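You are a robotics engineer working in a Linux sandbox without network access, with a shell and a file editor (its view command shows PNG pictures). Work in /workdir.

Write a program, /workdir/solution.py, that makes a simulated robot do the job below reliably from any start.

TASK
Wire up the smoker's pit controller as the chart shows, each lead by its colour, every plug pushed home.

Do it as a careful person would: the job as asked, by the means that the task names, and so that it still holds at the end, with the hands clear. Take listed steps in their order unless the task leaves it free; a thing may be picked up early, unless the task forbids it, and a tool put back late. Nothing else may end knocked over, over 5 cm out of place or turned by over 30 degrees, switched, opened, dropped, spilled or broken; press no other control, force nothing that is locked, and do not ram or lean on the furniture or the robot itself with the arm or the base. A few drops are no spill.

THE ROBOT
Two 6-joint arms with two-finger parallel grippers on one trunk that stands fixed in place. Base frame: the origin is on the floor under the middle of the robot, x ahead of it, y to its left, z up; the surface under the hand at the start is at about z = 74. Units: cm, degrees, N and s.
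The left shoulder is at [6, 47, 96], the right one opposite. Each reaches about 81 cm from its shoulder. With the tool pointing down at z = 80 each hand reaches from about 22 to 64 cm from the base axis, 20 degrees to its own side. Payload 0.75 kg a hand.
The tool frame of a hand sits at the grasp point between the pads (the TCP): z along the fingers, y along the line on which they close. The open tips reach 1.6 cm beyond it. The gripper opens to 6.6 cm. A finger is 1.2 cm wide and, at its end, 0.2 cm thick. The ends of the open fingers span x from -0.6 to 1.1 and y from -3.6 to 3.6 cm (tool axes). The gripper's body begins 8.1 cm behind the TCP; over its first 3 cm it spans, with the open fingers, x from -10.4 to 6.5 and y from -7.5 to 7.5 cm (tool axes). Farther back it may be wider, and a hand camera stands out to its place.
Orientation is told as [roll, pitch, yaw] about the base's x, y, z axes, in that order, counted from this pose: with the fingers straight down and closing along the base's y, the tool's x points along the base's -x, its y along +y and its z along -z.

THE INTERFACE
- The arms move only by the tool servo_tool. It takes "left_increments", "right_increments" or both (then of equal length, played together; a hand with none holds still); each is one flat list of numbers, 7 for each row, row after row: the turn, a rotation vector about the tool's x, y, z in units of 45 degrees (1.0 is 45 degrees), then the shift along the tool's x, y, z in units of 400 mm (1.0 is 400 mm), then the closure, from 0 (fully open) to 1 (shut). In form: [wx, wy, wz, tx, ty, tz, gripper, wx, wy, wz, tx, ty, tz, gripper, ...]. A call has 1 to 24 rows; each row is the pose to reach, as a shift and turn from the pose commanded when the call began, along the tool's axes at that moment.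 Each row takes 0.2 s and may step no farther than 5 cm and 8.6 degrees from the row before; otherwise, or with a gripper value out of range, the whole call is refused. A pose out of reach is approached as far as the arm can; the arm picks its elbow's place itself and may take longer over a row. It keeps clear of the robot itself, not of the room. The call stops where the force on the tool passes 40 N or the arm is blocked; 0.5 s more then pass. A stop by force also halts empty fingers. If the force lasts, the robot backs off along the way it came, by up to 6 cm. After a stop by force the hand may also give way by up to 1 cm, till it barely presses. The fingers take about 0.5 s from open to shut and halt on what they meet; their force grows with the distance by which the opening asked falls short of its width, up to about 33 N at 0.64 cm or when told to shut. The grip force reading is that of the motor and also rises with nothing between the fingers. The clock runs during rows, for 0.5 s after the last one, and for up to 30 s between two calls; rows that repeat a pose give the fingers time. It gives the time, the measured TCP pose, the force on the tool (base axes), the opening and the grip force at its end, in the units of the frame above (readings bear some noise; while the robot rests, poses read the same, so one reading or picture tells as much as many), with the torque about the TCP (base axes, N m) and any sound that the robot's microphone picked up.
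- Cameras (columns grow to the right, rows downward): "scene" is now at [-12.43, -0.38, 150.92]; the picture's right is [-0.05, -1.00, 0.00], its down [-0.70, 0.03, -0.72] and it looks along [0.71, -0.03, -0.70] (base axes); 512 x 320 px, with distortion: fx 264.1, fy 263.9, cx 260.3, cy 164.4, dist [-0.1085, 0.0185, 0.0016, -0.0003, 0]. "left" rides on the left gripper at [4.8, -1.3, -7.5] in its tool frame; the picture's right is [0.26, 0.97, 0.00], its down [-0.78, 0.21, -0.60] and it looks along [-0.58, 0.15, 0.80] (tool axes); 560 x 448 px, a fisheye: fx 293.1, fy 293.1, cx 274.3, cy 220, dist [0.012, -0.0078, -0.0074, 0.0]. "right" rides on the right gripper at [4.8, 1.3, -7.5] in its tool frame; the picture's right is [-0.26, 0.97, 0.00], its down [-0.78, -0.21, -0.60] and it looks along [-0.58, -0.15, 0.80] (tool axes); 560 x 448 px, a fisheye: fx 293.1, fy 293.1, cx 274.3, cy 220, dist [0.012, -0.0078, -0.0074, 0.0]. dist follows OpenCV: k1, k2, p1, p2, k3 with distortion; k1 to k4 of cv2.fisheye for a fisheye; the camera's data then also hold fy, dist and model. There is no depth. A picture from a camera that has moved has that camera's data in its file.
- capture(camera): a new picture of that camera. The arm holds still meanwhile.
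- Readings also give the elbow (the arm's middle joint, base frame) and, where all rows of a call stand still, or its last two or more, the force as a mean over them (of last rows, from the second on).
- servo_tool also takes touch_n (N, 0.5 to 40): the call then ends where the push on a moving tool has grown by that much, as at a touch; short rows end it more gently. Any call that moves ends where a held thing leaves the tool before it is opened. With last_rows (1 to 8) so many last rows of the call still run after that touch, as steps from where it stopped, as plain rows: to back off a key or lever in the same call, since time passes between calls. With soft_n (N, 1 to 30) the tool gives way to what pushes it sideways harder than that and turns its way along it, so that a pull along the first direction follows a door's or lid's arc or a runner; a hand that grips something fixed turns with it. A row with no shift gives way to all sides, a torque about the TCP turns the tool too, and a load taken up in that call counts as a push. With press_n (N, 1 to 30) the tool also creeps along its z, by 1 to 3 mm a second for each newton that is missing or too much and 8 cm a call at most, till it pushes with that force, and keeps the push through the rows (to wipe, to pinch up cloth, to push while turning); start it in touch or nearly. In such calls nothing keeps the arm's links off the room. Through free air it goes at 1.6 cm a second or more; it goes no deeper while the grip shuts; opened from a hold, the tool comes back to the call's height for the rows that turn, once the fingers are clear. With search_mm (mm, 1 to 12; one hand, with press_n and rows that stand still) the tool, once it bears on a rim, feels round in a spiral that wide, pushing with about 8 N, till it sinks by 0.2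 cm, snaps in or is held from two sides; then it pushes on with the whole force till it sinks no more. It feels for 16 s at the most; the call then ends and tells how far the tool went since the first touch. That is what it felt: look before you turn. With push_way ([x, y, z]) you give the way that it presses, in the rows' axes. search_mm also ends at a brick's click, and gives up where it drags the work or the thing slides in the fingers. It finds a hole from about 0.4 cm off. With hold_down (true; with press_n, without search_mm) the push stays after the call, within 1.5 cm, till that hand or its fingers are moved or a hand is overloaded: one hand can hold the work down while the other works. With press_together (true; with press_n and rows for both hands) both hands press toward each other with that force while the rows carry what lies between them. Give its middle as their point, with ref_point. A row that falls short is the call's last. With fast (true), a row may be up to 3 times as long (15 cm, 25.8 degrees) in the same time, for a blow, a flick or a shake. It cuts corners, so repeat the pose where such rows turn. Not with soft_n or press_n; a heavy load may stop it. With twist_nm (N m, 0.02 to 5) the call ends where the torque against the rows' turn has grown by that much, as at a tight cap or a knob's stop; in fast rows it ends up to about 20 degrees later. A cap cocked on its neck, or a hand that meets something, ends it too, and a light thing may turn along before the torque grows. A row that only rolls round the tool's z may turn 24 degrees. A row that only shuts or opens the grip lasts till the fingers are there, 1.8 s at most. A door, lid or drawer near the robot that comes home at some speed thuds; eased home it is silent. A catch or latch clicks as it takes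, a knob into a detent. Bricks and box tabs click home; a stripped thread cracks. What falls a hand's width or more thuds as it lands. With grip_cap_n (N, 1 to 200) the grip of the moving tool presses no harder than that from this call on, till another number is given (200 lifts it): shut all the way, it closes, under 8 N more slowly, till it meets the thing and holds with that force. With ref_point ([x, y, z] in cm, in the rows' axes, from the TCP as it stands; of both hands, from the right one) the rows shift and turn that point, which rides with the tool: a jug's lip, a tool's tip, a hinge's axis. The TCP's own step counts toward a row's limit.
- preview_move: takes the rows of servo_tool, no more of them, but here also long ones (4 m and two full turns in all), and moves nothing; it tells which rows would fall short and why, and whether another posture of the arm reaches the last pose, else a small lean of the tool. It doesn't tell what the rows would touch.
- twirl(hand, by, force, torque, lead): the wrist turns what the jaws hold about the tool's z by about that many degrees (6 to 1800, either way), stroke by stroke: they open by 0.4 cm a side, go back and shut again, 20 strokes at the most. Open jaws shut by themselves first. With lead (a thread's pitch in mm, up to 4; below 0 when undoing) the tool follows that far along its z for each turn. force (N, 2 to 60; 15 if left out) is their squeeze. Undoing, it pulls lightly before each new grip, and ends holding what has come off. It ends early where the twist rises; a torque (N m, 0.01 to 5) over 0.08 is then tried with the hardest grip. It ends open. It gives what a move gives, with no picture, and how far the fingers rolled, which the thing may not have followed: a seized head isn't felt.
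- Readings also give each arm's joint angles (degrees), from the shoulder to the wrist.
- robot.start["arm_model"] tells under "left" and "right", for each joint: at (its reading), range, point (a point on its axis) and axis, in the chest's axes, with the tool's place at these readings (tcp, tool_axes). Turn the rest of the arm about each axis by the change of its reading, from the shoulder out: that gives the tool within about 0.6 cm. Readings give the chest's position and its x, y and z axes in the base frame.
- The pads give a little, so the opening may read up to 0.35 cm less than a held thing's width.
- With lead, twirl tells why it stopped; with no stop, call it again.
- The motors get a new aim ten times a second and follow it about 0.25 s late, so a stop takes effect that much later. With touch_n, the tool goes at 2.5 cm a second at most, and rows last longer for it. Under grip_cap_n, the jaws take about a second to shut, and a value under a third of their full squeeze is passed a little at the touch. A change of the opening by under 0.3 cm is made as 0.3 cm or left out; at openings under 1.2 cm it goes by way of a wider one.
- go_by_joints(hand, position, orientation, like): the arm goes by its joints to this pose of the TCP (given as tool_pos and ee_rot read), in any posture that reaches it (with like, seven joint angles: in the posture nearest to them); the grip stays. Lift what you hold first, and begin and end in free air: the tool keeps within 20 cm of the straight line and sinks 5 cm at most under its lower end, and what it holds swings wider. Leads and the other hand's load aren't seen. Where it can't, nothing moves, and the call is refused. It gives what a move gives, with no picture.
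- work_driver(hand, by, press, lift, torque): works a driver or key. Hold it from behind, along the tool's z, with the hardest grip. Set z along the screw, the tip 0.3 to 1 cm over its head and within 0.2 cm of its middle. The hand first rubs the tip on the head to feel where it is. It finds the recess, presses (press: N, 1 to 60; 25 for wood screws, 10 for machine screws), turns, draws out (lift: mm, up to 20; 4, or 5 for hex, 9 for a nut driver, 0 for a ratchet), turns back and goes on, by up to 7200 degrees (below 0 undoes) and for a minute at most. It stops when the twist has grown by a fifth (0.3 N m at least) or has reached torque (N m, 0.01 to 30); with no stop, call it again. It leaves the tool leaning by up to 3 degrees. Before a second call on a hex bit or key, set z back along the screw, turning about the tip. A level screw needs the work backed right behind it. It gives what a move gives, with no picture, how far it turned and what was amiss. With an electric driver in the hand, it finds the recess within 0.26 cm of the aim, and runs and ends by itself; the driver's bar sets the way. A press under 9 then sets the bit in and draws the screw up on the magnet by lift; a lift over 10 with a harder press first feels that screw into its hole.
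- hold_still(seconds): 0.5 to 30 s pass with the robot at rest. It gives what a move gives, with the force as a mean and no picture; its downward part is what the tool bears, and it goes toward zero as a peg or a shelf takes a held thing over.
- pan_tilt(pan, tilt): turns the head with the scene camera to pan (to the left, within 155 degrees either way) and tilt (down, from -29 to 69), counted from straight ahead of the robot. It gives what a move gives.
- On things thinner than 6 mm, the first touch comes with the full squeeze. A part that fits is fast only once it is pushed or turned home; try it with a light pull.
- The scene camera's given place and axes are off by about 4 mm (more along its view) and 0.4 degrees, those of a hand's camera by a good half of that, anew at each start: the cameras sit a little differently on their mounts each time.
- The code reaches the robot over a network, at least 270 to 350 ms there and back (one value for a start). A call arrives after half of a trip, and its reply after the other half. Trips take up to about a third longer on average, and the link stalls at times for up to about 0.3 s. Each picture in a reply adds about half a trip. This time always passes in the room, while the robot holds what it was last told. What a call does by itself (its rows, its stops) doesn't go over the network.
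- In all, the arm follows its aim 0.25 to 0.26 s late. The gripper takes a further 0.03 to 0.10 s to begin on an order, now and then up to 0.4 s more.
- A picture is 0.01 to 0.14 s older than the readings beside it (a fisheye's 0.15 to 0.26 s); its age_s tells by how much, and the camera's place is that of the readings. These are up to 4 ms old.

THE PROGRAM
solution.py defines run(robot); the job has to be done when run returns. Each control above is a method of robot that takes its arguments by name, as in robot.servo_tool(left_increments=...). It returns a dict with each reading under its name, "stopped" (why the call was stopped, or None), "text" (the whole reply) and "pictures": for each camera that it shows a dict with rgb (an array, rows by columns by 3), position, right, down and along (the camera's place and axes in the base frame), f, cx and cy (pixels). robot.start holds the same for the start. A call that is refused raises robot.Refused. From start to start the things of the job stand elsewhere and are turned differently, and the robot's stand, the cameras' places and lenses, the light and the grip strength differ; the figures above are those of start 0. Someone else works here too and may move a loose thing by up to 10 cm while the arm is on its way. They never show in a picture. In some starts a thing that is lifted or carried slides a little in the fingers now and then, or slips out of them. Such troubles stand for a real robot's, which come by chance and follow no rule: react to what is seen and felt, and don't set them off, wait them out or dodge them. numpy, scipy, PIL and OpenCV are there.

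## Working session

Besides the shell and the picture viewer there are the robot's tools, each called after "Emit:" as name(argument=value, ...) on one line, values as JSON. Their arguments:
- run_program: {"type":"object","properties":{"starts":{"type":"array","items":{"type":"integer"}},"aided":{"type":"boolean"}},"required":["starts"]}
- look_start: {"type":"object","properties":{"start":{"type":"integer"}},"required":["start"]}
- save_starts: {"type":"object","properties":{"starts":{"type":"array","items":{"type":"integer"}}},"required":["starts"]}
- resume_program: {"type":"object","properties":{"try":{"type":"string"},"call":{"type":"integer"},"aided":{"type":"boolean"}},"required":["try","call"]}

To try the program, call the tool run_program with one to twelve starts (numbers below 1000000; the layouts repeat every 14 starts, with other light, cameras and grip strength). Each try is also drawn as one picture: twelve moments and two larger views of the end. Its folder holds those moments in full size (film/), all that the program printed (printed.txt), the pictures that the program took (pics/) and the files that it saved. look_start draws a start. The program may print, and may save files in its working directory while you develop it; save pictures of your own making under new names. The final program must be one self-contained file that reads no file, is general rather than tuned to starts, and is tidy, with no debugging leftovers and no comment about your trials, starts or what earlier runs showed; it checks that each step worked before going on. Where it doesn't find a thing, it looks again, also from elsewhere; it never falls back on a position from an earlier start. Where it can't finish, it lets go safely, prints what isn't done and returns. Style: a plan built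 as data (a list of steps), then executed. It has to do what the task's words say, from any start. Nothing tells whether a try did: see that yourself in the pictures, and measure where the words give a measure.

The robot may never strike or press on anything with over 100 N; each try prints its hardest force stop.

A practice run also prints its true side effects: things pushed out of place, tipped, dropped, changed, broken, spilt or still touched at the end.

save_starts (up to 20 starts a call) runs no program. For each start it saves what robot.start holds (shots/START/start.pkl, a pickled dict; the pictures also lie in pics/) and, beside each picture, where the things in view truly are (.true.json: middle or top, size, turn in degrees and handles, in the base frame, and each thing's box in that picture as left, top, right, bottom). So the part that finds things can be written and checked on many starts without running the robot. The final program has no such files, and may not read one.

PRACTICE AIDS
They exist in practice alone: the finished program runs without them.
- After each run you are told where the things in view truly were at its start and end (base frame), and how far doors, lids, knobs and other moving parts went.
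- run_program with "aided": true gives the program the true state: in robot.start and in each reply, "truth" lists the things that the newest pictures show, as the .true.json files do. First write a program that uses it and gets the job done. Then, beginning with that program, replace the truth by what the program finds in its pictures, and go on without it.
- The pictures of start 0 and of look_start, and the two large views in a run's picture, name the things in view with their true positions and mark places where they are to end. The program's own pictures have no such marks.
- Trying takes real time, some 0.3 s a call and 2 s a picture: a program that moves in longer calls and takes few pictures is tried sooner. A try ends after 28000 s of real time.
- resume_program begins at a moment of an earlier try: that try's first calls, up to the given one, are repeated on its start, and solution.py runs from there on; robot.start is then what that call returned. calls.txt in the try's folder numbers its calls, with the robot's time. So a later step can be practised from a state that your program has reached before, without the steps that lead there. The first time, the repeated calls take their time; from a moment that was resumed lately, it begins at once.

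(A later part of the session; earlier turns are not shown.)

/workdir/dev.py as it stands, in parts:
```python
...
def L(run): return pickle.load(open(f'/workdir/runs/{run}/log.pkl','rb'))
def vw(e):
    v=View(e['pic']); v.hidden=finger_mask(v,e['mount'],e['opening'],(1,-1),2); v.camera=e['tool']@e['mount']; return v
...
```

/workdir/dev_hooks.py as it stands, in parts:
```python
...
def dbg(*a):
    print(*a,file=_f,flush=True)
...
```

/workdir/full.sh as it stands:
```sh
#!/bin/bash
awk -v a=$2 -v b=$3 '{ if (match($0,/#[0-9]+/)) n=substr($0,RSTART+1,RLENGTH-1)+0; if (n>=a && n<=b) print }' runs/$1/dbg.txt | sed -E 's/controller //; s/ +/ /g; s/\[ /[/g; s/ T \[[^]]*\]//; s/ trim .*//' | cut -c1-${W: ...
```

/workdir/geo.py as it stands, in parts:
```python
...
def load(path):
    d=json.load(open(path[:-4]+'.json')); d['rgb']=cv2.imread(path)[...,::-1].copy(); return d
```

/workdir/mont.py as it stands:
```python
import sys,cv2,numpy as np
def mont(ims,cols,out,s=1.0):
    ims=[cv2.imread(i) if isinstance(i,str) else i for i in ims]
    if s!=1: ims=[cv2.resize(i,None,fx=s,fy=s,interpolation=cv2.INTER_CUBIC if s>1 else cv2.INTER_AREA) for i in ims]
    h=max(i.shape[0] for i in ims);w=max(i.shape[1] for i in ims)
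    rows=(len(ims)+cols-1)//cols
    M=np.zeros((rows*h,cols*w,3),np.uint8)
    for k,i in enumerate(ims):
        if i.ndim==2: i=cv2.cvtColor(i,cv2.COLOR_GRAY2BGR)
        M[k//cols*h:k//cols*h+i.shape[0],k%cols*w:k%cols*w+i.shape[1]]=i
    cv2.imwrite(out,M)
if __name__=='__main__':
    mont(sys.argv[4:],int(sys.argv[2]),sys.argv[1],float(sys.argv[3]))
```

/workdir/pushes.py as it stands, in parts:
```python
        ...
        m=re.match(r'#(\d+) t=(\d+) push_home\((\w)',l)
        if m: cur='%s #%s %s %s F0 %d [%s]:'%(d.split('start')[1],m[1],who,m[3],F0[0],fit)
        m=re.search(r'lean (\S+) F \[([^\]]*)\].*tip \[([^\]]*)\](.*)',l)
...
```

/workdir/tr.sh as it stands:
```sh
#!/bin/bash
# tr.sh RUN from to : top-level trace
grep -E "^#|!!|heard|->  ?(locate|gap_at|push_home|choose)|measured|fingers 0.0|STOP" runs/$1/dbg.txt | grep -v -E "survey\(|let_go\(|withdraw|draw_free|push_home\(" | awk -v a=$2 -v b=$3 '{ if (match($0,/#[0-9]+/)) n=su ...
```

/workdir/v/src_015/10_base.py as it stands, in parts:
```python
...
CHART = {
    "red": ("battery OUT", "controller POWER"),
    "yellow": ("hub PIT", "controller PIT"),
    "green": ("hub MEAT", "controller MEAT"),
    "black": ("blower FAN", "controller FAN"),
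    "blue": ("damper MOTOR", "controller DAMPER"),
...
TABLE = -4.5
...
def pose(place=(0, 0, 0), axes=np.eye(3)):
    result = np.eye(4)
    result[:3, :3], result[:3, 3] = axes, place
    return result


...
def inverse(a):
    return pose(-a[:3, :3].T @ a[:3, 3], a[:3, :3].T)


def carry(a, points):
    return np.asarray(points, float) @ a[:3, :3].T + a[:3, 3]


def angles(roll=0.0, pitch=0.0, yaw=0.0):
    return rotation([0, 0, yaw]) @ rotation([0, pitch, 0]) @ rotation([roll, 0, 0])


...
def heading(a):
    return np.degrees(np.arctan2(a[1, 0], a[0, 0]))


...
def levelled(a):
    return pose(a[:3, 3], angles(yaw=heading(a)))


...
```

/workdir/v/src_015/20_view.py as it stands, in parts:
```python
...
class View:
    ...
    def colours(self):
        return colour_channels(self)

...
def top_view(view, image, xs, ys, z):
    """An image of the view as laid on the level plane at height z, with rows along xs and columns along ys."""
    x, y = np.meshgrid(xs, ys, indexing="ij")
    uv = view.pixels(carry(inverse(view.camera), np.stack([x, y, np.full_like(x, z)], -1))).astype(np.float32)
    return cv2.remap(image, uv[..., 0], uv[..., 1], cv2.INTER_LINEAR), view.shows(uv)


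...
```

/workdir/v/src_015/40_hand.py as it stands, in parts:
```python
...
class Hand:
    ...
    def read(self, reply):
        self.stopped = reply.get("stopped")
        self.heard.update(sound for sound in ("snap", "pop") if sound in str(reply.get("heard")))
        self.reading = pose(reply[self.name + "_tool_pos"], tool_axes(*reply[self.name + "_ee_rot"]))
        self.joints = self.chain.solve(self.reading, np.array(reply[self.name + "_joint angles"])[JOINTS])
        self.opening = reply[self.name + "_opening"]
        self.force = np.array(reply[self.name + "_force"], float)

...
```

```bash
cd /workdir && for s in 44 48 52; do echo == $s; grep -n "TEST narrow" runs/015_start$s/dbg.txt; done; ./tr.sh 015_start48 585 700; ./tr.sh 015_start52 510 600
```

```text
== 44
25:TEST narrow side
== 48
25:TEST narrow side
== 52
25:TEST narrow side
#585 t=1206 gap_at(yellow, hub PIT)
 -> gap_at -0.00
#587 t=1209 gap_at(red, battery OUT)
 -> gap_at -0.01
#589 t=1212 plug_in(blue, DAMPER)
#589 t=1212 gap_at(blue, DAMPER)
#589 t=1212 locate(blue, DAMPER, [])
 -> locate [-18.3 1.4] [72.]
 -> choose [right [-18.45 0.93 -2.29] [-180. 30. -108.] hold0.0 None]
#592 t=1220 examine(right, blue, [-18.3 1.4] [72.], [-18.45 0.93 -2.29] [-180. 30. -108.])
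 measured blue 46/124 [-18.64 0.56] [71.2] true [35.8, -3.4, 74.7] 71 tilt 2 mine [35.9, -4.2, 74.8]
 -> choose [right [-18.75 0.22 -2.28] [-180. 26. -108.8] hold0.0 None]
#596 t=1228 pick(right, blue, [-18.64 0.56] [71.2], [-18.75 0.22 -2.28] [-180. 26. -108.8], hold0.0)
 #604 fingers 0.0 -> 1.52 q [ 53. 38. 100. 19. 21. -42.]
#608 t=1256 insert(right:blue:DAMPER)
 !! watch_plug: the blue plug has slid in the fingers
 !! insert: the blue plug has slid in the fingers
#611 t=1259 put_away(right:blue:DAMPER)
#611 t=1259 lay_down(right:blue:DAMPER, [-20.5 -4.] [40.], [-0.31 -0. 1.52] [180. 26.1 180. ])
#617 t=1276 gap_at(blue, DAMPER)
#617 t=1276 locate(blue, DAMPER, [])
 -> locate [-18.45 -0.3] [48.]
 -> choose [right [-18.69 -0.56 -2.28] [-180. 26. -132.] hold0.0 None]
#619 t=1279 examine(right, blue, [-18.45 -0.3] [48.], [-18.69 -0.56 -2.28] [-180. 26. -132.])
 measured blue 137/139 [-18.48 -0.31 -3.68] [-9.2 8.6 42.5] true [35.6, -5.3, 74.9] 44 tilt 7 mine [36.0, -5.1, 75.0]
 -> choose [right [-18.84 -0.3 -2.08] [-170.3 21. -132.6] hold0.0 None]
#623 t=1287 pick(right, blue, [-18.48 -0.31 -3.68] [-9.2 8.6 42.5], [-18.84 -0.3 -2.08] [-170.3 21. -132.6], hold0.0)
 #635 fingers 0.0 -> 1.60 q [ 61. 40. 94. -33. 33. 36.]
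 #637 ['hardest press of base, trunk or arm so far: 34 N', 'stopped in row 8 (right hand): the force on the tool passed its limit 
#637 t=1313 put_away(right:blue:DAMPER)
#637 t=1313 lay_down(right:blue:DAMPER, [-16. -5.5] [40.], [-0.28 -0. 1.41] [180. 30.1 180. ])
 #638 ['hardest press of base, trunk or arm so far: 34 N', 'stopped in row 4 (right hand): the force on the tool passed its limit 
 !! lay_down: the right arm was stopped: stopped in row 4 (right hand): the force on the tool passed its limit at 40 N (the readin
 !! put_away: the right arm was stopped: stopped in row 4 (right hand): the force on the tool passed its limit at 40 N (the readin
#640 t=1319 gap_at(blue, DAMPER)
#640 t=1319 locate(blue, DAMPER, [])
 -> locate [-17.4 -0.68] [36.]
 -> choose [right [-17.69 -0.89 -2.28] [-180. 26. -144.] hold0.0 None]
#642 t=1322 examine(right, blue, [-17.4 -0.68] [36.], [-17.69 -0.89 -2.28] [-180. 26. -144.])
 measured blue 111/135 [-17.48 -0.79 -3.66] [-12.5 8.6 33.3] true [36.7, -5.7, 74.9] 34 tilt 4 mine [37.0, -5.6, 75.0]
 -> choose [right [-17.88 -0.65 -2.08] [-166.8 20.7 -140.1] hold0.0 None]
#646 t=1329 pick(right, blue, [-17.48 -0.79 -3.66] [-12.5 8.6 33.3], [-17.88 -0.65 -2.08] [-166.8 20.7 -140.1], hold0.0)
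 #658 fingers 0.0 -> 1.52 q [ 63. 42. 90. -40. 41. 49.]
#662 t=1362 insert(right:blue:DAMPER)
 #677 ['heard: snap', 'hardest press of base, trunk or arm so far: 34 N']
 -> push_home True
#680 t=1397 gap_at(blue, DAMPER)
 -> gap_at 0.01
#682 t=1399 gap_at(blue, damper MOTOR)
 -> gap_at -0.00
#684 t=1403 gap_at(black, blower FAN)
 -> gap_at -0.07
#686 t=1407 gap_at(blue, DAMPER)
 -> gap_at 0.00
#688 t=1411 gap_at(black, FAN)
 -> gap_at -0.08
#690 t=1414 gap_at(green, MEAT)
 -> gap_at 0.24
#692 t=1418 gap_at(yellow, PIT)
 -> gap_at 0.17
#694 t=1421 gap_at(red, POWER)
 -> gap_at 0.09
#697 t=1431 gap_at(green, hub MEAT)
 -> gap_at 0.04
#699 t=1435 gap_at(yellow, hub PIT)
 -> gap_at 0.02
#511 t=1057 gap_at(yellow, hub PIT)
 -> gap_at -0.01
#513 t=1061 gap_at(red, battery OUT)
 -> gap_at 0.18
#515 t=1065 plug_in(blue, DAMPER)
#515 t=1065 gap_at(blue, DAMPER)
#515 t=1065 locate(blue, DAMPER, [])
 -> locate [-18. -10.3] [72.]
 -> choose [right [-18.19 -10.89 -2.3 ] [-180. 34. -108.] hold0.0 None]
#518 t=1071 examine(right, blue, [-18. -10.3] [72.], [-18.19 -10.89 -2.3 ] [-180. 34. -108.])
 measured blue 52/131 [-18. -10.63] [65.3] true [36.1, -15.3, 74.6] 65 tilt 0 mine [36.2, -16.0, 74.4]
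 -> choose [right [-18.04 -10.72 -2.3 ] [-180. 18. -114.7] hold0.0 None]
#522 t=1080 pick(right, blue, [-18. -10.63] [65.3], [-18.04 -10.72 -2.3 ] [-180. 18. -114.7], hold0.0)
 #532 fingers 0.0 -> 1.48 q [ 43. 30. 114. 20. 20. -41.]
#536 t=1115 insert(right:blue:DAMPER)
 !! watch_plug: the blue plug has slid in the fingers
 !! insert: the blue plug has slid in the fingers
#542 t=1123 put_away(right:blue:DAMPER)
#542 t=1123 lay_down(right:blue:DAMPER, [-14.5 -8.5] [40.], [1.54] [-180. 18.1 -180. ])
#548 t=1140 gap_at(blue, DAMPER)
#548 t=1140 locate(blue, DAMPER, [])
 -> locate [-10.2 -7.16] [24.]
 -> choose [right [-10.53 -7.3 -2.28] [-180. 26. -156.] hold0.0 None]
#552 t=1148 examine(right, blue, [-10.2 -7.16] [24.], [-10.53 -7.3 -2.28] [-180. 26. -156.])
 measured blue 122/134 [-10.42 -7.23 -3.52] [ 3.5 11.2 23.7] true [43.8, -12.2, 74.9] 23 tilt 13 mine [43.8, -12.8, 74.7]
 -> choose [right [-10.55 -7.39 -1.9 ] [ 176.3 18.8 -158.1] hold0.0 None]
#556 t=1154 pick(right, blue, [-10.42 -7.23 -3.52] [ 3.5 11.2 23.7], [-10.55 -7.39 -1.9 ] [ 176.3 18.8 -158.1], hold0.0)
 #565 fingers 0.0 -> 1.48 q [44. 38. 96. -7. 28. 27.]
#568 t=1182 insert(right:blue:DAMPER)
 #583 ['heard: snap', 'hardest press of base, trunk or arm so far: 39 N']
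 -> push_home True
#586 t=1219 gap_at(blue, DAMPER)
 -> gap_at 0.01
#588 t=1220 gap_at(blue, damper MOTOR)
 -> gap_at -0.02
#590 t=1225 gap_at(black, blower FAN)
 -> gap_at -0.31
#592 t=1229 gap_at(blue, DAMPER)
 -> gap_at -0.01
#594 t=1233 gap_at(black, FAN)
 -> gap_at -0.10
#596 t=1237 gap_at(green, MEAT)
 -> gap_at 0.06
#598 t=1240 gap_at(yellow, PIT)
 -> gap_at 0.01
#600 t=1244 gap_at(red, POWER)
 -> gap_at 0.11
```

```bash
cd /workdir && for d in runs/01[2345]_start*; do l=$(grep -m1 -n "hardest press" $d/dbg.txt | cut -c1-200); [ -n "$l" ] && echo "$d $l"; done
```

```text
runs/015_start48 109:   #98 ['the right wrist leant on something, up to 36 N', 'hardest press of base, trunk or arm so far: 34 N', 'stopped in row 15 (right hand): the arm was blocked (hand on something outside); the 
runs/015_start52 106:   #93 ['the right wrist leant on something, up to 39 N', 'hardest press of base, trunk or arm so far: 39 N', 'stopped in row 17 (right hand): the arm was blocked (hand on something outside); the 
```

```bash
cd /workdir && ./full.sh 015_start47 250 275 | grep -v "creep err" | head -50;  ./full.sh 015_start70 238 262 | grep -v "creep err" | head -50
```

```text
 #250 look left jump [-0.01 0.02 0.08 -0.16 0.02 0.09]
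 #252 look left jump [-0.07 -0.01 0.06 -0.02 -0.11 0.05]
 measured green 90/109 [-11.55 -9.22 -3.85] [0. 0. 11.7] true [42.7, -4.2, 74.6] 11 tilt 0 mine [41.9, -4.1, 74.5]
 -> examine [-11.55 -9.22 -3.85] [0. 0. 11.7]
 -> choose [left [-12.41 -9.4 -2.36] [180. 42. -168.3] hold0.0 None]
#252 t=526 pick(left, green, [-11.55 -9.22 -3.85] [0. 0. 11.7], [-12.41 -9.4 -2.36] [180. 42. -168.3], hold0.0)
 #254 look left jump [-0.04 0.02 0.05 -0.07 -0.09 0. ]
 fit green [0.06 0.01 -0.01 0.42 -0.07 -0.02] 51/61 [-11.49 -9.2 -3.86] [0.4 -0.1 11.7] true [42.7, -4.2, 74.6] 11 tilt 0 mine [42.0, -4.1, 74.4]
 #257 fingers 2.4 -> 2.40 F [3.1 -5.9 1.8] q [66. 67. 42. -41. 67. 97.]
 #260 fingers 0.0 -> 1.20 F [-9.6 21.1 4.6] q [66. 69. 41. -41. 67. 97.]
 contact ('green', 'blue', 1.25) 5.9375
#261 t=542 tow(left:green:hub MEAT)
 #263 ['stopped in row 5 (left hand): the force on the tool passed its limit at 40 N (the readings are from after the stop); the commanded pose is now the measured one']
 !! tow: the left arm was stopped: stopped in row 5 (left hand): the force on the tool passed its limit at 40 N (the readings are from after the stop); the commanded pose
#263 t=546 put_away(left:green:hub MEAT)
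#263 t=546 lay_down(left:green:hub MEAT, [-16. -1. -3.85] [0. 0. 40.], [-0.71 -0. 1.53] [180. 42.2 180. ])
#266 t=555 let_go(left:green:hub MEAT)
 #267 fingers 2.4 -> 2.40 F [-7.9 16.5 4.6] q [67. 61. 56. -36. 79. 123.]
#268 t=559 gap_at(green, hub MEAT)
#268 t=559 locate(green, hub MEAT, [])
#268 t=559 survey(right, -7)
 #272 look right jump [-0.04 0.02 0.02 0.04 -0.05 0.11]
 -> locate [-15.9 -1.2 -3.85] [0. 0. 48.]
 -> choose [left [-16.14 -1.47 -2.28] [-180. 26. -132.] hold0.0 None]
#272 t=571 examine(left, green, [-15.9 -1.2 -3.85] [0. 0. 48.], [-16.14 -1.47 -2.28] [-180. 26. -132.])
 #275 look left jump [-0.01 0.03 0.01 -0.07 0.02 0.05]
 #239 look left jump [-0.11 0.01 0.05 -0.01 -0. 0.01]
 measured green 96/117 [-10.76 -13.21 -3.85] [0. 0. -25.6] true [43.5, -8.3, 74.6] -26 tilt 0 mine [43.3, -8.6, 74.7]
 -> examine [-10.76 -13.21 -3.85] [0. 0. -25.6]
 -> choose [left [-11.43 -12.89 -2.33] [180. 38. 154.4] hold0.0 None]
#239 t=505 pick(left, green, [-10.76 -13.21 -3.85] [0. 0. -25.6], [-11.43 -12.89 -2.33] [180. 38. 154.4], hold0.0)
 #241 look left jump [-0.09 -0. 0.04 0.13 0.02 0.01]
 fit green [0.01 -0. 0. 0.88 -0.52 0.44] 59/68 [-10.76 -13.22 -3.85] [0.9 -0.5 -25.2] true [43.5, -8.3, 74.6] -26 tilt 0 mine [43.3, -8.6, 74.7]
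 #244 fingers 2.4 -> 2.40 F [-1.7 2.5 0.7] q [63. 61. 55. -39. 40. 61.]
 #249 fingers 0.0 -> 1.21 F [-7.5 16. 4.7] q [63. 62. 55. -40. 39. 62.]
 contact ('green', 'blue', 1.25) 6.5
#250 t=526 tow(left:green:hub MEAT)
 #252 ['stopped in row 2 (left hand): the force on the tool passed its limit at 40 N (the readings are from after the stop); the commanded pose is now the measured one']
 !! tow: the left arm was stopped: stopped in row 2 (left hand): the force on the tool passed its limit at 40 N (the readings are from after the stop); the commanded pose
#252 t=530 put_away(left:green:hub MEAT)
#252 t=530 lay_down(left:green:hub MEAT, [-16. -1. -3.85] [0. 0. 40.], [-0.79 -0. 1.33] [180. 38. 180.])
#255 t=541 let_go(left:green:hub MEAT)
 #256 fingers 2.4 -> 2.40 F [3.2 -7.6 -0.2] q [67. 61. 54. -39. 80. 118.]
#257 t=545 gap_at(green, hub MEAT)
#257 t=545 locate(green, hub MEAT, [])
#257 t=545 survey(right, -7)
 #261 look right jump [-0.02 0. -0.02 -0.03 0.05 0.04]
 -> locate [-15.75 0.55 -3.85] [0. 0. 60.]
 -> choose [left [-15.86 0.35 -2.29] [-180. 22. -120.] hold0.0 None]
#261 t=557 examine(left, green, [-15.75 0.55 -3.85] [0. 0. 60.], [-15.86 0.35 -2.29] [-180. 22. -120.])
```

```bash
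cd /workdir && cat stops.py; for r in 013 014 015; do python3 stops.py $r; done 2>&1 | cut -c1-220 | head -60
```

```text
import pickle,sys,glob,re
for d in sorted(glob.glob('runs/%s*'%sys.argv[1]),key=lambda s:int(s.split('start')[1])):
    C=pickle.load(open(d+'/calls.pkl','rb'));txt=open(d+'/dbg.txt').read()
    heads=[(int(m[1]),m[2]) for m in re.finditer(r'^#(\d+) t=\d+ (\w+\([^\[\n]*)',txt,re.M)]
    for n,k,kw,o in C:
        odd=[l for l in o['text'].split('\n') if re.search('short|clear|reach|block',l)]
        if o.get('stopped') or odd:
            h=list(kw)[0].split('_')[0]
            print(d[-2:],n,[x for m,x in heads if m<n][-1][:34],h,o.get(h+'_tool_pos'),o.get(h+'_ee_rot'),o.get(h+'_force'),re.findall(r'\d+ N',str(o['stopped'])),odd and odd[0][:90])
28 151 push_home(right, blue) right [52.97, -3.16, 81.39] [-3.0, -36.5, 3.4] [-9.6, -11.1, 0.6] [] []
29 229 push_home(left, yellow) left [51.96, 0.22, 79.26] [-1.6, -34.9, 1.2] [0.5, -2.7, 3.0] ['40 N'] []
29 246 push_home(left, yellow) left [51.93, 0.18, 79.27] [-1.1, -34.8, 1.0] [2.4, -5.1, 2.3] ['40 N'] []
29 262 push_home(left, yellow) left [51.8, 0.25, 79.22] [-0.7, -35.9, 0.5] [-8.1, 10.7, 1.1] ['40 N'] []
29 278 push_home(left, yellow) left [51.8, 0.25, 79.22] [-1.0, -35.8, 1.0] [-7.5, 9.6, 1.4] ['40 N'] []
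29 294 push_home(left, yellow) left [51.81, 0.22, 79.2] [-0.4, -35.9, 0.8] [-5.2, 5.9, 1.7] ['40 N'] []
29 518 push_home(right, black) right [52.51, -9.64, 79.8] [-1.5, -28.1, 1.2] [-5.8, -6.0, 2.7] ['40 N'] []
29 537 push_home(right, black) right [52.52, -9.62, 79.76] [-0.8, -30.2, -0.5] [-6.0, -5.8, 1.6] ['40 N'] []
29 555 push_home(right, black) right [52.53, -9.64, 79.83] [-1.5, -29.5, 1.1] [-7.1, -6.7, 2.7] ['40 N'] []
29 573 push_home(right, black) right [52.55, -9.65, 79.82] [-2.3, -29.7, 1.4] [-6.7, -5.6, 3.1] ['40 N'] []
30 403 push_home(right, black) right [47.68, -9.48, 79.81] [-5.0, -29.0, 7.2] [-4.5, -4.3, 3.4] ['40 N'] []
30 422 push_home(right, black) right [47.77, -9.45, 79.9] [-5.2, -28.7, 6.2] [-5.7, -5.7, 2.5] ['40 N'] []
30 440 push_home(right, black) right [47.7, -9.46, 79.83] [-5.1, -31.1, 6.1] [-5.0, -5.1, 1.4] ['40 N'] []
31 200 pick(left, yellow,  left [38.74, 28.45, 76.91] [-1.0, -30.5, 4.1] [-0.5, -0.2, 2.7] ['59 N'] []
32 102 push_home(right, blue) right [52.48, -7.61, 81.38] [2.5, -32.3, 0.2] [-4.4, -4.6, -0.5] ['40 N'] []
33 404 push_home(left, green) left [52.38, 5.86, 80.94] [-6.9, -41.3, 7.9] [-0.9, -0.4, 2.9] ['40 N'] []
33 462 push_home(right, black) right [52.7, -14.96, 79.67] [1.2, -25.2, -1.3] [-2.5, -2.8, 2.0] ['40 N'] []
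33 948 lay_down(left,  left [26.92, -1.43, 79.24] [-1.6, -39.4, 34.7] [2.8, 14.9, 3.9] [] left hand out of reach, approached as far as the arm can: row 12 (row 12: the arm would me
33 973 pick(left, black,  left [27.9, -0.31, 77.88] [-2.1, -38.8, 7.1] [3.9, -12.9, -7.3] [] left hand out of reach, approached as far as the arm can: row 3 (row 3: the arm would meet
34 306 pick(right, green,  right [41.95, -15.59, 76.59] [-4.4, -28.1, 16.4] [2.3, 2.6, -5.6] ['40 N'] []
34 517 push_home(right, black) right [52.38, -8.41, 80.26] [-5.3, -31.7, 6.2] [-5.9, -5.0, 2.4] ['40 N'] []
35 468 pick(right, green,  right [41.48, -23.6, 76.05] [-1.5, -42.4, -56.9] [1.4, 1.9, -1.2] ['40 N'] []
35 488 lay_down(right,  right [33.87, -17.93, 82.66] [-3.4, -30.1, -36.9] [3.2, -6.1, -1.7] ['40 N'] []
36 476 push_home(right, black) right [51.95, -9.47, 79.81] [-0.5, -28.3, 0.7] [-5.4, -5.1, 2.8] ['40 N'] []
36 494 push_home(right, black) right [52.05, -9.49, 79.92] [1.5, -25.9, 0.4] [-5.7, -6.1, 3.2] ['40 N'] []
36 512 push_home(right, black) right [52.03, -9.47, 79.9] [0.6, -28.1, -0.4] [-6.6, -5.8, 3.4] ['40 N'] []
37 480 push_home(left, green) left [50.87, -0.84, 79.8] [-0.8, -46.9, 0.7] [1.7, -3.7, 1.7] ['40 N'] []
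37 496 push_home(left, green) left [50.79, -0.88, 79.71] [-2.5, -47.9, 2.5] [-1.1, 2.0, 1.9] ['40 N'] []
37 513 push_home(left, green) left [50.12, -1.26, 79.67] [-1.7, -47.8, 1.5] [-1.7, 0.2, -0.3] ['40 N'] []
37 530 push_home(left, green) left [51.04, -0.74, 79.78] [-0.2, -42.2, 0.9] [3.0, -4.9, 1.3] ['40 N'] []
37 546 push_home(left, green) left [51.08, -0.77, 79.82] [-0.6, -42.2, 1.4] [4.1, -9.6, 2.2] ['40 N'] []
37 563 push_home(left, green) left [51.11, -0.68, 79.84] [-1.2, -42.2, 0.3] [-0.1, 0.2, 2.3] ['40 N'] []
37 581 lay_down(left,  left [27.45, -7.75, 82.05] [1.0, -44.9, -31.2] [1.0, -2.4, 4.0] [] left hand out of reach, approached as far as the arm can: row 11 (row 11: the arm would me
41 601 pick(right, green,  right [49.26, -0.01, 79.42] [2.9, -26.6, 7.3] [4.2, 11.1, 8.3] ['53 N'] []
41 602 pick(right, green,  right [49.39, -0.17, 79.41] [3.3, -26.8, 7.1] [-4.5, -2.0, 6.7] ['46 N'] []
41 631 let_go(right) right [49.74, -1.07, 77.29] [3.2, -25.6, -1.1] [1.6, 1.8, 3.0] ['47 N'] []
41 684 push_home(right, green) right [51.15, 0.61, 80.0] [5.2, -40.0, -3.5] [3.1, 7.7, 2.0] ['40 N'] []
28 406 draw_free(left, black) left [43.24, 13.52, 91.5] [-1.7, -43.2, 75.9] [0.8, 3.4, -3.8] ['40 N'] []
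28 407 lay_down(left, black,  left [42.64, 14.91, 90.6] [4.3, -47.1, 70.2] [-3.7, 9.2, -5.3] ['40 N'] []
28 409 let_go(left) left [42.25, 11.99, 93.96] [4.2, -47.1, 71.4] [2.5, -3.9, 2.8] [] left hand out of reach, approached as far as the arm can: row 4 (row 4: joint 5 at its end
28 714 lay_down(left, red,  left [37.84, 11.1, 93.82] [2.9, -16.2, -87.8] [-1.1, -0.1, -0.2] [] []
28 733 lay_down(left, red,  left [38.31, 9.4, 92.05] [4.8, -16.5, -70.3] [0.1, 0.3, -8.8] ['40 N'] []
28 795 lay_down(left, red,  left [40.26, 3.71, 87.47] [-4.5, -0.5, -167.3] [-3.2, 8.0, -4.0] ['40 N'] []
28 835 lay_down(left, red,  left [38.72, 3.25, 87.82] [-1.5, 2.9, -118.6] [-6.4, 11.7, -6.0] ['40 N'] []
28 892 push_home(right, blue) right [51.99, -2.9, 80.12] [-3.4, -36.2, 5.2] [-2.6, -1.0, 3.3] ['40 N'] []
28 975 pick(left, red,  left [39.09, 6.93, 89.9] [1.3, 0.1, -61.6] [-3.5, 7.4, -6.4] ['40 N'] []
28 976 lay_down(left, red,  left [38.96, 6.76, 90.65] [4.6, 0.5, -57.0] [-6.6, 10.8, -6.2] ['40 N'] []
28 1034 pick(left, red,  left [38.13, 17.16, 92.62] [-24.0, 3.7, 64.0] [1.8, -2.6, 1.2] [] []
28 1061 pick(left, red,  left [36.32, 9.87, 91.44] [-16.5, 3.3, -154.2] [-8.1, 12.9, -5.8] ['40 N'] []
29 337 push_home(left, yellow) left [52.37, 0.41, 79.42] [-1.4, -40.4, 1.8] [0.0, -1.6, 0.3] ['40 N'] []
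30 86 push_home(right, blue) right [48.21, -37.11, 81.13] [-3.8, -23.9, 6.7] [-3.7, 0.1, 4.0] ['40 N'] []
30 104 push_home(right, blue) right [48.35, -37.19, 81.28] [-5.4, -31.4, 7.4] [-3.4, 1.1, 4.0] ['44 N'] []
31 360 push_home(left, yellow) left [52.7, 4.83, 79.27] [-5.2, -15.5, 0.5] [2.6, -2.0, -0.9] ['40 N'] []
31 361 push_home(left, yellow) left [53.17, 4.86, 79.45] [-5.9, -16.2, 1.3] [5.3, -5.0, -0.3] ['40 N'] []
31 378 push_home(left, yellow) left [53.11, 5.54, 79.06] [-3.0, -22.3, 1.5] [6.3, -6.3, 0.4] ['40 N'] []
31 379 push_home(left, yellow) left [53.11, 5.5, 79.1] [-3.3, -22.4, 1.7] [5.3, -7.8, 0.7] ['40 N'] []
31 380 push_home(left, yellow) left [53.12, 5.45, 79.08] [-3.4, -22.4, 1.7] [5.0, -6.7, 0.5] ['40 N'] []
31 397 push_home(left, yellow) left [53.15, 5.86, 78.94] [-3.5, -21.3, 1.2] [7.6, -9.7, 1.3] ['40 N'] []
31 398 push_home(left, yellow) left [53.16, 5.82, 78.95] [-3.9, -21.1, 1.6] [5.3, -6.9, 1.1] ['40 N'] []
31 399 push_home(left, yellow) left [53.18, 5.76, 78.97] [-4.2, -21.0, 1.9] [5.5, -6.5, 0.7] ['40 N'] []
```

```bash
cd /workdir && python3 stops.py 015 | cut -c1-200; cat > an24.py <<'E'
# force reading vs stretch in free moves
import pickle,glob,re,sys,numpy as np
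rows=[]
for d in sorted(glob.glob('runs/015_*')):
    C=pickle.load(open(d+'/calls.pkl','rb'));txt=open(d+'/dbg.txt').read()
    heads=[(int(m[1]),m[2]) for m in re.finditer(r'^#(\d+) t=\d+ (\w+)\(',txt,re.M)]
    for n,k,kw,o in C:
        if k!='servo_tool':continue
        h=list(kw)[0].split('_')[0]
        what=([x for m,x in heads if m<n] or ['-'])[-1]
        if what in('push_home','let_go','withdraw','take_hold'):continue
        q=o[h+'_joint angles'];rows.append((q[3],np.linalg.norm(o[h+'_force'])))
r=np.array(rows)
for a in range(20,130,5):
    s=r[(r[:,0]>=a)&(r[:,0]<a+5),1]
    if len(s):print(a,len(s),np.percentile(s,[50,90,100]).round(1))
E
python3 an24.py
```

```text
42 248 push_home(left:green:hub MEAT) left [51.97, 22.02, 80.17] [1.3, -40.2, -1.1] [-3.7, 3.9, 1.1] ['40 N'] []
44 102 pick(right, blue,  right [35.86, -11.04, 85.26] [77.4, -20.7, 37.1] [1.5, -0.3, 1.3] ['40 N'] []
44 374 push_home(left:yellow:controller P left [46.39, -1.13, 80.0] [-0.1, -36.4, 0.1] [1.8, -3.2, 4.3] ['40 N'] []
45 441 push_home(left:yellow:controller P left [51.96, 5.19, 79.13] [-2.8, -30.5, 3.5] [-5.0, 4.9, 1.3] ['40 N'] []
45 479 push_home(left:yellow:controller P left [51.77, 5.04, 79.29] [-2.3, -29.4, 4.5] [2.6, -3.6, 1.9] ['40 N'] []
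45 480 push_home(left:yellow:controller P left [51.81, 5.04, 79.31] [-2.5, -29.4, 4.7] [-5.2, 5.7, 0.7] ['40 N'] []
46 346 push_home(right:green:controller M right [51.67, 0.62, 80.27] [1.6, -35.0, 1.6] [10.0, 17.9, 2.6] ['40 N'] []
46 389 push_home(left:yellow:controller P left [51.83, 4.21, 79.94] [-0.2, -21.9, 4.0] [-13.4, 15.6, -3.3] ['40 N'] []
47 263 tow(left:green:hub MEAT) left [39.68, -1.5, 88.1] [-1.3, -38.7, 15.4] [-8.0, 20.0, -0.6] ['40 N'] []
47 395 push_home(left:yellow:controller P left [51.56, 9.63, 79.9] [-6.1, -29.5, 6.3] [-3.1, 4.2, 1.8] ['40 N'] []
47 591 push_home(right:blue:damper MOTOR) right [52.58, -28.22, 79.87] [-0.3, -37.5, -2.3] [-7.7, -2.4, 7.4] ['42 N'] []
48 98 pick(right, blue,  right [40.86, -5.04, 83.51] [66.8, -8.2, 45.3] [-1.9, -1.4, -0.1] [] stopped in row 15 (right hand): the arm was blocked (hand on something outside); the comma
48 637 pick(right, blue,  right [37.45, -8.17, 89.16] [-18.5, -17.9, 53.8] [12.6, 8.1, -4.7] ['40 N'] []
48 638 lay_down(right:blue:controller DAM right [38.4, -8.8, 90.2] [-19.9, -15.7, 54.2] [8.0, 2.3, -8.4] ['40 N'] []
51 504 pick(right, black,  right [46.71, -29.54, 77.1] [-2.0, -33.1, -43.8] [0.6, 3.0, 4.2] ['40 N'] []
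52 93 pick(right, blue,  right [43.77, -11.8, 85.1] [67.9, -7.7, 34.0] [-1.8, -2.5, 1.0] [] stopped in row 17 (right hand): the arm was blocked (hand on something outside); the comma
52 317 push_home(right:yellow:controller  right [51.22, -0.68, 80.11] [-0.4, -42.8, -0.4] [5.8, 8.3, 0.2] ['40 N'] []
52 321 withdraw(right:yellow:controller P right [51.34, -0.85, 80.1] [-1.1, -43.9, 1.8] [-1.6, -6.3, -4.0] ['40 N'] []
54 316 push_home(left:green:hub MEAT) left [52.69, 17.93, 79.69] [1.2, -19.7, 1.3] [-3.9, 3.7, 3.3] ['40 N'] []
54 422 push_home(left:yellow:controller P left [52.52, 4.83, 79.83] [1.9, -31.8, 2.4] [-9.9, 14.2, -1.9] ['40 N'] []
54 424 push_home(left:yellow:controller P left [53.11, 4.86, 79.99] [1.0, -32.5, 2.9] [-12.8, 17.3, -2.5] ['40 N'] []
54 505 push_home(right:black:controller F right [51.64, -4.5, 79.15] [1.9, -20.2, 0.5] [-9.1, -10.2, 0.4] ['40 N'] []
65 507 lay_down(right:black:blower FAN,  right [46.29, -29.53, 83.68] [-4.7, -29.4, -41.9] [4.8, 2.5, 1.6] ['40 N'] []
70 252 tow(left:green:hub MEAT) left [41.79, -6.22, 91.17] [6.3, -35.6, -28.1] [-4.3, 10.4, -5.1] ['40 N'] []
70 683 push_home(right:blue:controller DA right [52.35, -2.94, 79.87] [-2.3, -33.7, 4.5] [-1.5, -0.1, 4.2] ['40 N'] []
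35 7 [7.7 8.5 9. ]
40 31 [12.5 24.5 25.7]
45 101 [17.2 22.7 27. ]
50 187 [15.6 21.4 23.4]
55 277 [16.9 20.9 24.2]
60 243 [17.3 20.  35.5]
65 194 [15.2 18.  21. ]
70 314 [14.8 17.4 19.8]
75 279 [13.5 16.5 18.1]
80 274 [12.4 15.4 17.8]
85 179 [11.3 14.7 17.1]
90 247 [ 9.7 13.5 15.7]
95 352 [10.2 13.  24.3]
100 296 [ 9.6 12.8 16.2]
105 390 [10.1 12.  18. ]
110 464 [ 9.6 11.9 14.6]
115 456 [ 8.9 11.4 13. ]
120 163 [ 7.7 11.8 13.6]
125 371 [ 9.2 10.8 13.4]
```

```bash
cd /workdir && cat dev.py; cat zoom.py; cat sm.py
```

```text
import pickle,sys,glob,numpy as np
exec(''.join(open(f).read() for f in sorted(glob.glob('/workdir/src/[1-5]*.py'))))
np.set_printoptions(suppress=True,precision=2,linewidth=200)
from mont import mont
def L(run): return pickle.load(open(f'/workdir/runs/{run}/log.pkl','rb'))
def vw(e):
    v=View(e['pic']); v.hidden=finger_mask(v,e['mount'],e['opening'],(1,-1),2); v.camera=e['tool']@e['mount']; return v
def things(e):
    T=e['truth']; return T['things'] if isinstance(T,dict) else T
def bgr(a): return np.clip(a,0,255).astype(np.uint8)[...,::-1].copy()
"""zoom.py cols RUN:n:x:y ... : enlarged top views round (x,y) from the look at/after call n"""
from dev import *
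import os
ims=[];cache={};R=float(os.environ.get('RAD',13))
for a in sys.argv[2:]:
    r,n,x,y=a.split(':');r=os.environ.get('R','014')+'_start'+r
    l=cache.get(r) or L(r);cache[r]=l
    e=next(e for e in l if e['n']>=int(n));v=vw(e);st=R/250
    im,_=top_view(v,e['pic']['rgb'],float(x)+np.arange(R,-R,-st),float(y)+np.arange(R,-R,-st),TABLE+.5)
    im=bgr(im);cv2.putText(im,a.split(':')[0]+':%d'%e['n'],(5,18),0,.6,(255,0,255),2);ims.append(im)
mont(ims,int(sys.argv[1]),'v/m.png',1)
"""sm.py RUNPREFIX : one line per plug_in that handled something"""
import sys,re,glob
for d in sorted(glob.glob('runs/%s*'%sys.argv[1]),key=lambda s:int(s.split('start')[1])):
    out=[];cur=None
    for l in open(d+'/dbg.txt'):
        m=re.match(r'#(\d+) t=(\d+) (\w+)\((.*)',l)
        if m:
            k=m[3]
            if k=='plug_in':
                c,s=m[4].rstrip(')\n').split(', ');cur=[c[:3]+('C' if 'contr' in s else 'D')+'#'+m[1]+':'];out.append(cur)
            elif k in('part','lay_out'): cur=[k.upper()+'#'+m[1]+':'];out.append(cur)
            elif k=='check_wiring': out.append(['||',''])
            elif cur is not None and k in('locate','examine','pick','lay_down','insert','take_hold','tow'): cur.append({'locate':'l','examine':'h','pick':'p','lay_down':'d','insert':'i','take_hold':'T','tow':'w'}[k])
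        elif cur is not None:
            if '-> push_home' in l: cur.append('+' if 'True' in l else '-')
            if '!! push_home' in l: cur.append('=')
            if '!! watch' in l: cur.append('~')
            if 'heard' in l and 'pop' in l: cur.append('(POP)')
            if 'heard' in l and 'thud' in l: cur.append('(thud)')
            if '!!' in l and 'plug_in' not in l and 'watch' not in l and 'push_home' not in l: cur.append('!')
    print(d.split('start')[1],' '.join(''.join(c) for c in out if len(c)>1))
```

```bash
cd /workdir && cat > an25.py <<'E'
"""for each pick: distance from the boot to closed loops' cord, from the last survey that shows it"""
from dev import *
import re
def nums(s): return [float(x) for x in re.findall(r'-?\d+\.?\d*(?:e-?\d+)?',s)]
for d in sorted(glob.glob('runs/%s*'%sys.argv[1]),key=lambda s:int(s.split('start')[1])):
    log=L(d[5:]);lines=open(d+'/dbg.txt').read().split('\n')
    surv=[];seated=set();out=[];cur=None;last=None
    for l in lines:
        m=re.match(r'#(\d+) t=\d+ (\w+)\((.*)',l)
        if m:
            n=int(m[1]);k=m[2]
            if k=='survey': surv.append(next(e for e in log if e['n']>n))
            if k=='push_home': last=m[3].rstrip(')').split(':')[-1]
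            if k in('plug_in','check_wiring','lay_out'): cur=None
            if k=='pick':
                c=m[3].split(', ')[1];v=nums(m[3].split(', ')[2]);P=pose(v[:3],angles(*v[3:6]))
                e=min(surv[-3:],key=lambda e:abs(e['tool'][1,3]-P[1,3]));V=vw(e);res=[]
                for o in CHART:
                    if o!=c and all(s in seated for s in CHART[o]):
                        xs=P[0,3]+np.arange(-12,12,.2);ys=P[1,3]+np.arange(-12,12,.2)
                        im,sh=top_view(V,V.colours[o],xs,ys,TABLE+.4);i,j=np.nonzero((im>.4)&sh)
                        if len(i):
                            q=carry(inverse(levelled(P)),np.c_[xs[i],ys[j],0*i]);q=q[(q[:,0]<-1)&(np.abs(q[:,1])<.7-.3*q[:,0])]
                            if len(q)>3:
                                dd=np.sort(np.hypot(q[:,0],q[:,1]))[2]
                                if dd<8: res.append('%s%.1f'%(o[:3],dd))
                cur=['%s#%d(%.0f,%.0f,%.0f)'%(c[:3],n,*P[:2,3],heading(P)),res,''];out.append(cur)
            elif cur and k in('lay_down','insert','tow'):
                cur[2]+={'lay_down':'d','tow':'w','insert':'i'}[k]
                if k=='insert':cur[2]+='['+m[3].rstrip(')').split(':')[-1].replace('controller','c')+']'
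        else:
            if '-> push_home True' in l: seated.add(last)
            if cur:
                if '-> push_home' in l: cur[2]+='+' if 'True' in l else '-'
                if '!! watch' in l: cur[2]+='~'
                if '!! push' in l: cur[2]+='='
                if 'heard' in l and 'pop' in l: cur[2]+='POP'
                if 'stopped in' in l and l.startswith('   #'): cur[2]+='S'
    print(d[-2:],' | '.join('%s %s %s'%(a,','.join(b),c) for a,b,c in out if b or 'POP' in c or '~' in c or '=' in c))
E
python3 an25.py 015; python3 an25.py 014
```

```text
42 gre#213(-11,-13,-30)  wi[hub MEAT]S=d | gre#302(-18,-7,22)  i[hub MEAT]~d | yel#370(-7,31,28) red3.3 i[c PIT]+ | bla#521(-6,-34,-67) blu2.8 i[blower FAN]+
44 blu#540(-15,-11,54) bla1.4 i[c DAMPER]+
45 yel#386(-13,27,27) red2.6 POPi[c PIT]~d | yel#510(-20,17,-110) red3.1 i[hub PIT]+ | bla#564(-13,-28,18) blu1.1 i[c FAN]+ | bla#600(-10,-33,-58) blu2.9 i[blower FAN]+ | red#745(-9,12,-30) yel6.1,gre6.4 i[battery OUT]+ | red#788(-16,-3,-69) gre5.6 i[c POWER]+
46 gre#228(-6,-13,-21) blu6.6 d | gre#294(-18,15,-62) red2.2 d | yel#401(-12,31,56) red5.4 i[hub PIT]+
47 gre#252(-12,-9,12) blu2.3 wSd | gre#323(-15,16,-56) red1.6 i[c MEAT]+ | bla#486(-7,-10,-13) blu5.8 i[c FAN]+ | blu#613(-16,-38,-52) bla5.4 i[damper MOTOR]+
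48 yel#449(-14,31,66) red4.6 i[hub PIT]+ | blu#596(-19,1,71) bla1.2 i[c DAMPER]~d | blu#623(-18,-0,43) bla1.4 SdS | blu#646(-17,-1,33) bla1.4 i[c DAMPER]+
51 gre#323(-18,27,85) red2.8 i[c MEAT]+ | yel#402(-11,31,53) red2.5 i[hub PIT]+ | bla#516(-7,-32,-55) blu1.8 d
52 yel#290(-18,21,42)  i[c PIT]SS=+ | yel#383(-19,-1,-86) gre3.7 i[hub PIT]+ | blu#522(-18,-11,65) bla5.0 i[c DAMPER]~d | blu#556(-10,-7,24) bla1.3 i[c DAMPER]+
54 gre#248(-11,-18,2) blu6.1  | gre#265(-11,-15,-17) blu4.4 d | yel#395(-8,28,-11) red3.9 POPi[c PIT]SS+ | bla#532(-11,-33,-59) blu4.2 i[blower FAN]+
56 yel#305(-7,31,28) red3.4 i[c PIT]+ | yel#343(-13,32,64) red6.1 i[hub PIT]+ | blu#540(-21,-4,75) bla1.4 i[c DAMPER]+
65 gre#301(-13,23,50) red5.6 i[c MEAT]+ | yel#379(-11,32,58) red3.5 i[hub PIT]+ | bla#495(-8,-31,-53)  dPOPS | bla#534(-17,-34,-71) blu5.4 i[blower FAN]+ | blu#605(-5,-32,1) bla1.3 i[damper MOTOR]+
70 gre#239(-11,-13,-26) blu2.6 wSd | gre#372(-20,13,154) red3.4 d | yel#433(-7,31,28) red3.1 i[c PIT]+ | yel#471(-13,33,63) red6.3 i[hub PIT]+ | bla#512(-5,-26,-16) blu4.2 i[c FAN]+ | bla#584(-15,-19,8) blu1.6 i[blower FAN]~d | bla#611(-10,-17,-41) blu8.0 i[blower FAN]+
28 red#145(-15,-0,42)  POPi[left, red, battery OUT]+ | blu#499(-16,-5,-9)  POPi[right, blue, damper MOTOR]+ | red#1049(-20,2,-180)  POPSdPOP
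29 
30 
31 
32 
33 blu#82(-10,-1,42)  i[right, blue, c DAMPER]SS-~SSS-i[right, blue, c DAMPER]~
34 
35 
36 
37 
39 gre#247(-17,-8,3)  i[left, green, hub MEAT]-S-~+
41 
```

```bash
cd /workdir && cat mv.py; R=015 python3 mv.py 4 0.7 45:388 45:400 54:397 54:409 47:254 70:241 42:372 48:610
```

```text
"""mv.py cols scale RUNSUFFIX:n ... : looks of several runs (first look after call n), upright"""
from dev import *
import os
ims=[];cache={}
for a in sys.argv[3:]:
    r,n=a.split(':');r=os.environ.get('R','013')+'_start'+r
    l=cache.setdefault(r,None) or L(r);cache[r]=l
    e=next(e for e in l if e['n']>=int(n))
    im=bgr(e['pic']['rgb'])[::-1,::-1].copy()
    if os.environ.get('FIT'):
        v=vw(e)
        for c,P,_ in e.get('fits',[])[:1]:
            seen=inverse(v.camera)@P
            for u in v.pixels(carry(seen,plug_outline(v,c,seen)[:,:3])): cv2.circle(im,(int(round(559-u[0])),int(round(447-u[1]))),0,(255,0,255),-1)
    x0,x1,y0,y1=map(int,os.environ.get('CROP','0,560,0,448').split(','));im=im[y0:y1,x0:x1].copy()
    cv2.putText(im,a.split(':')[0]+':%d'%e['n'],(5,18),0,.6,(255,0,255),2);ims.append(im)
mont(ims,int(sys.argv[1]),'v/m.png',float(sys.argv[2]))
```

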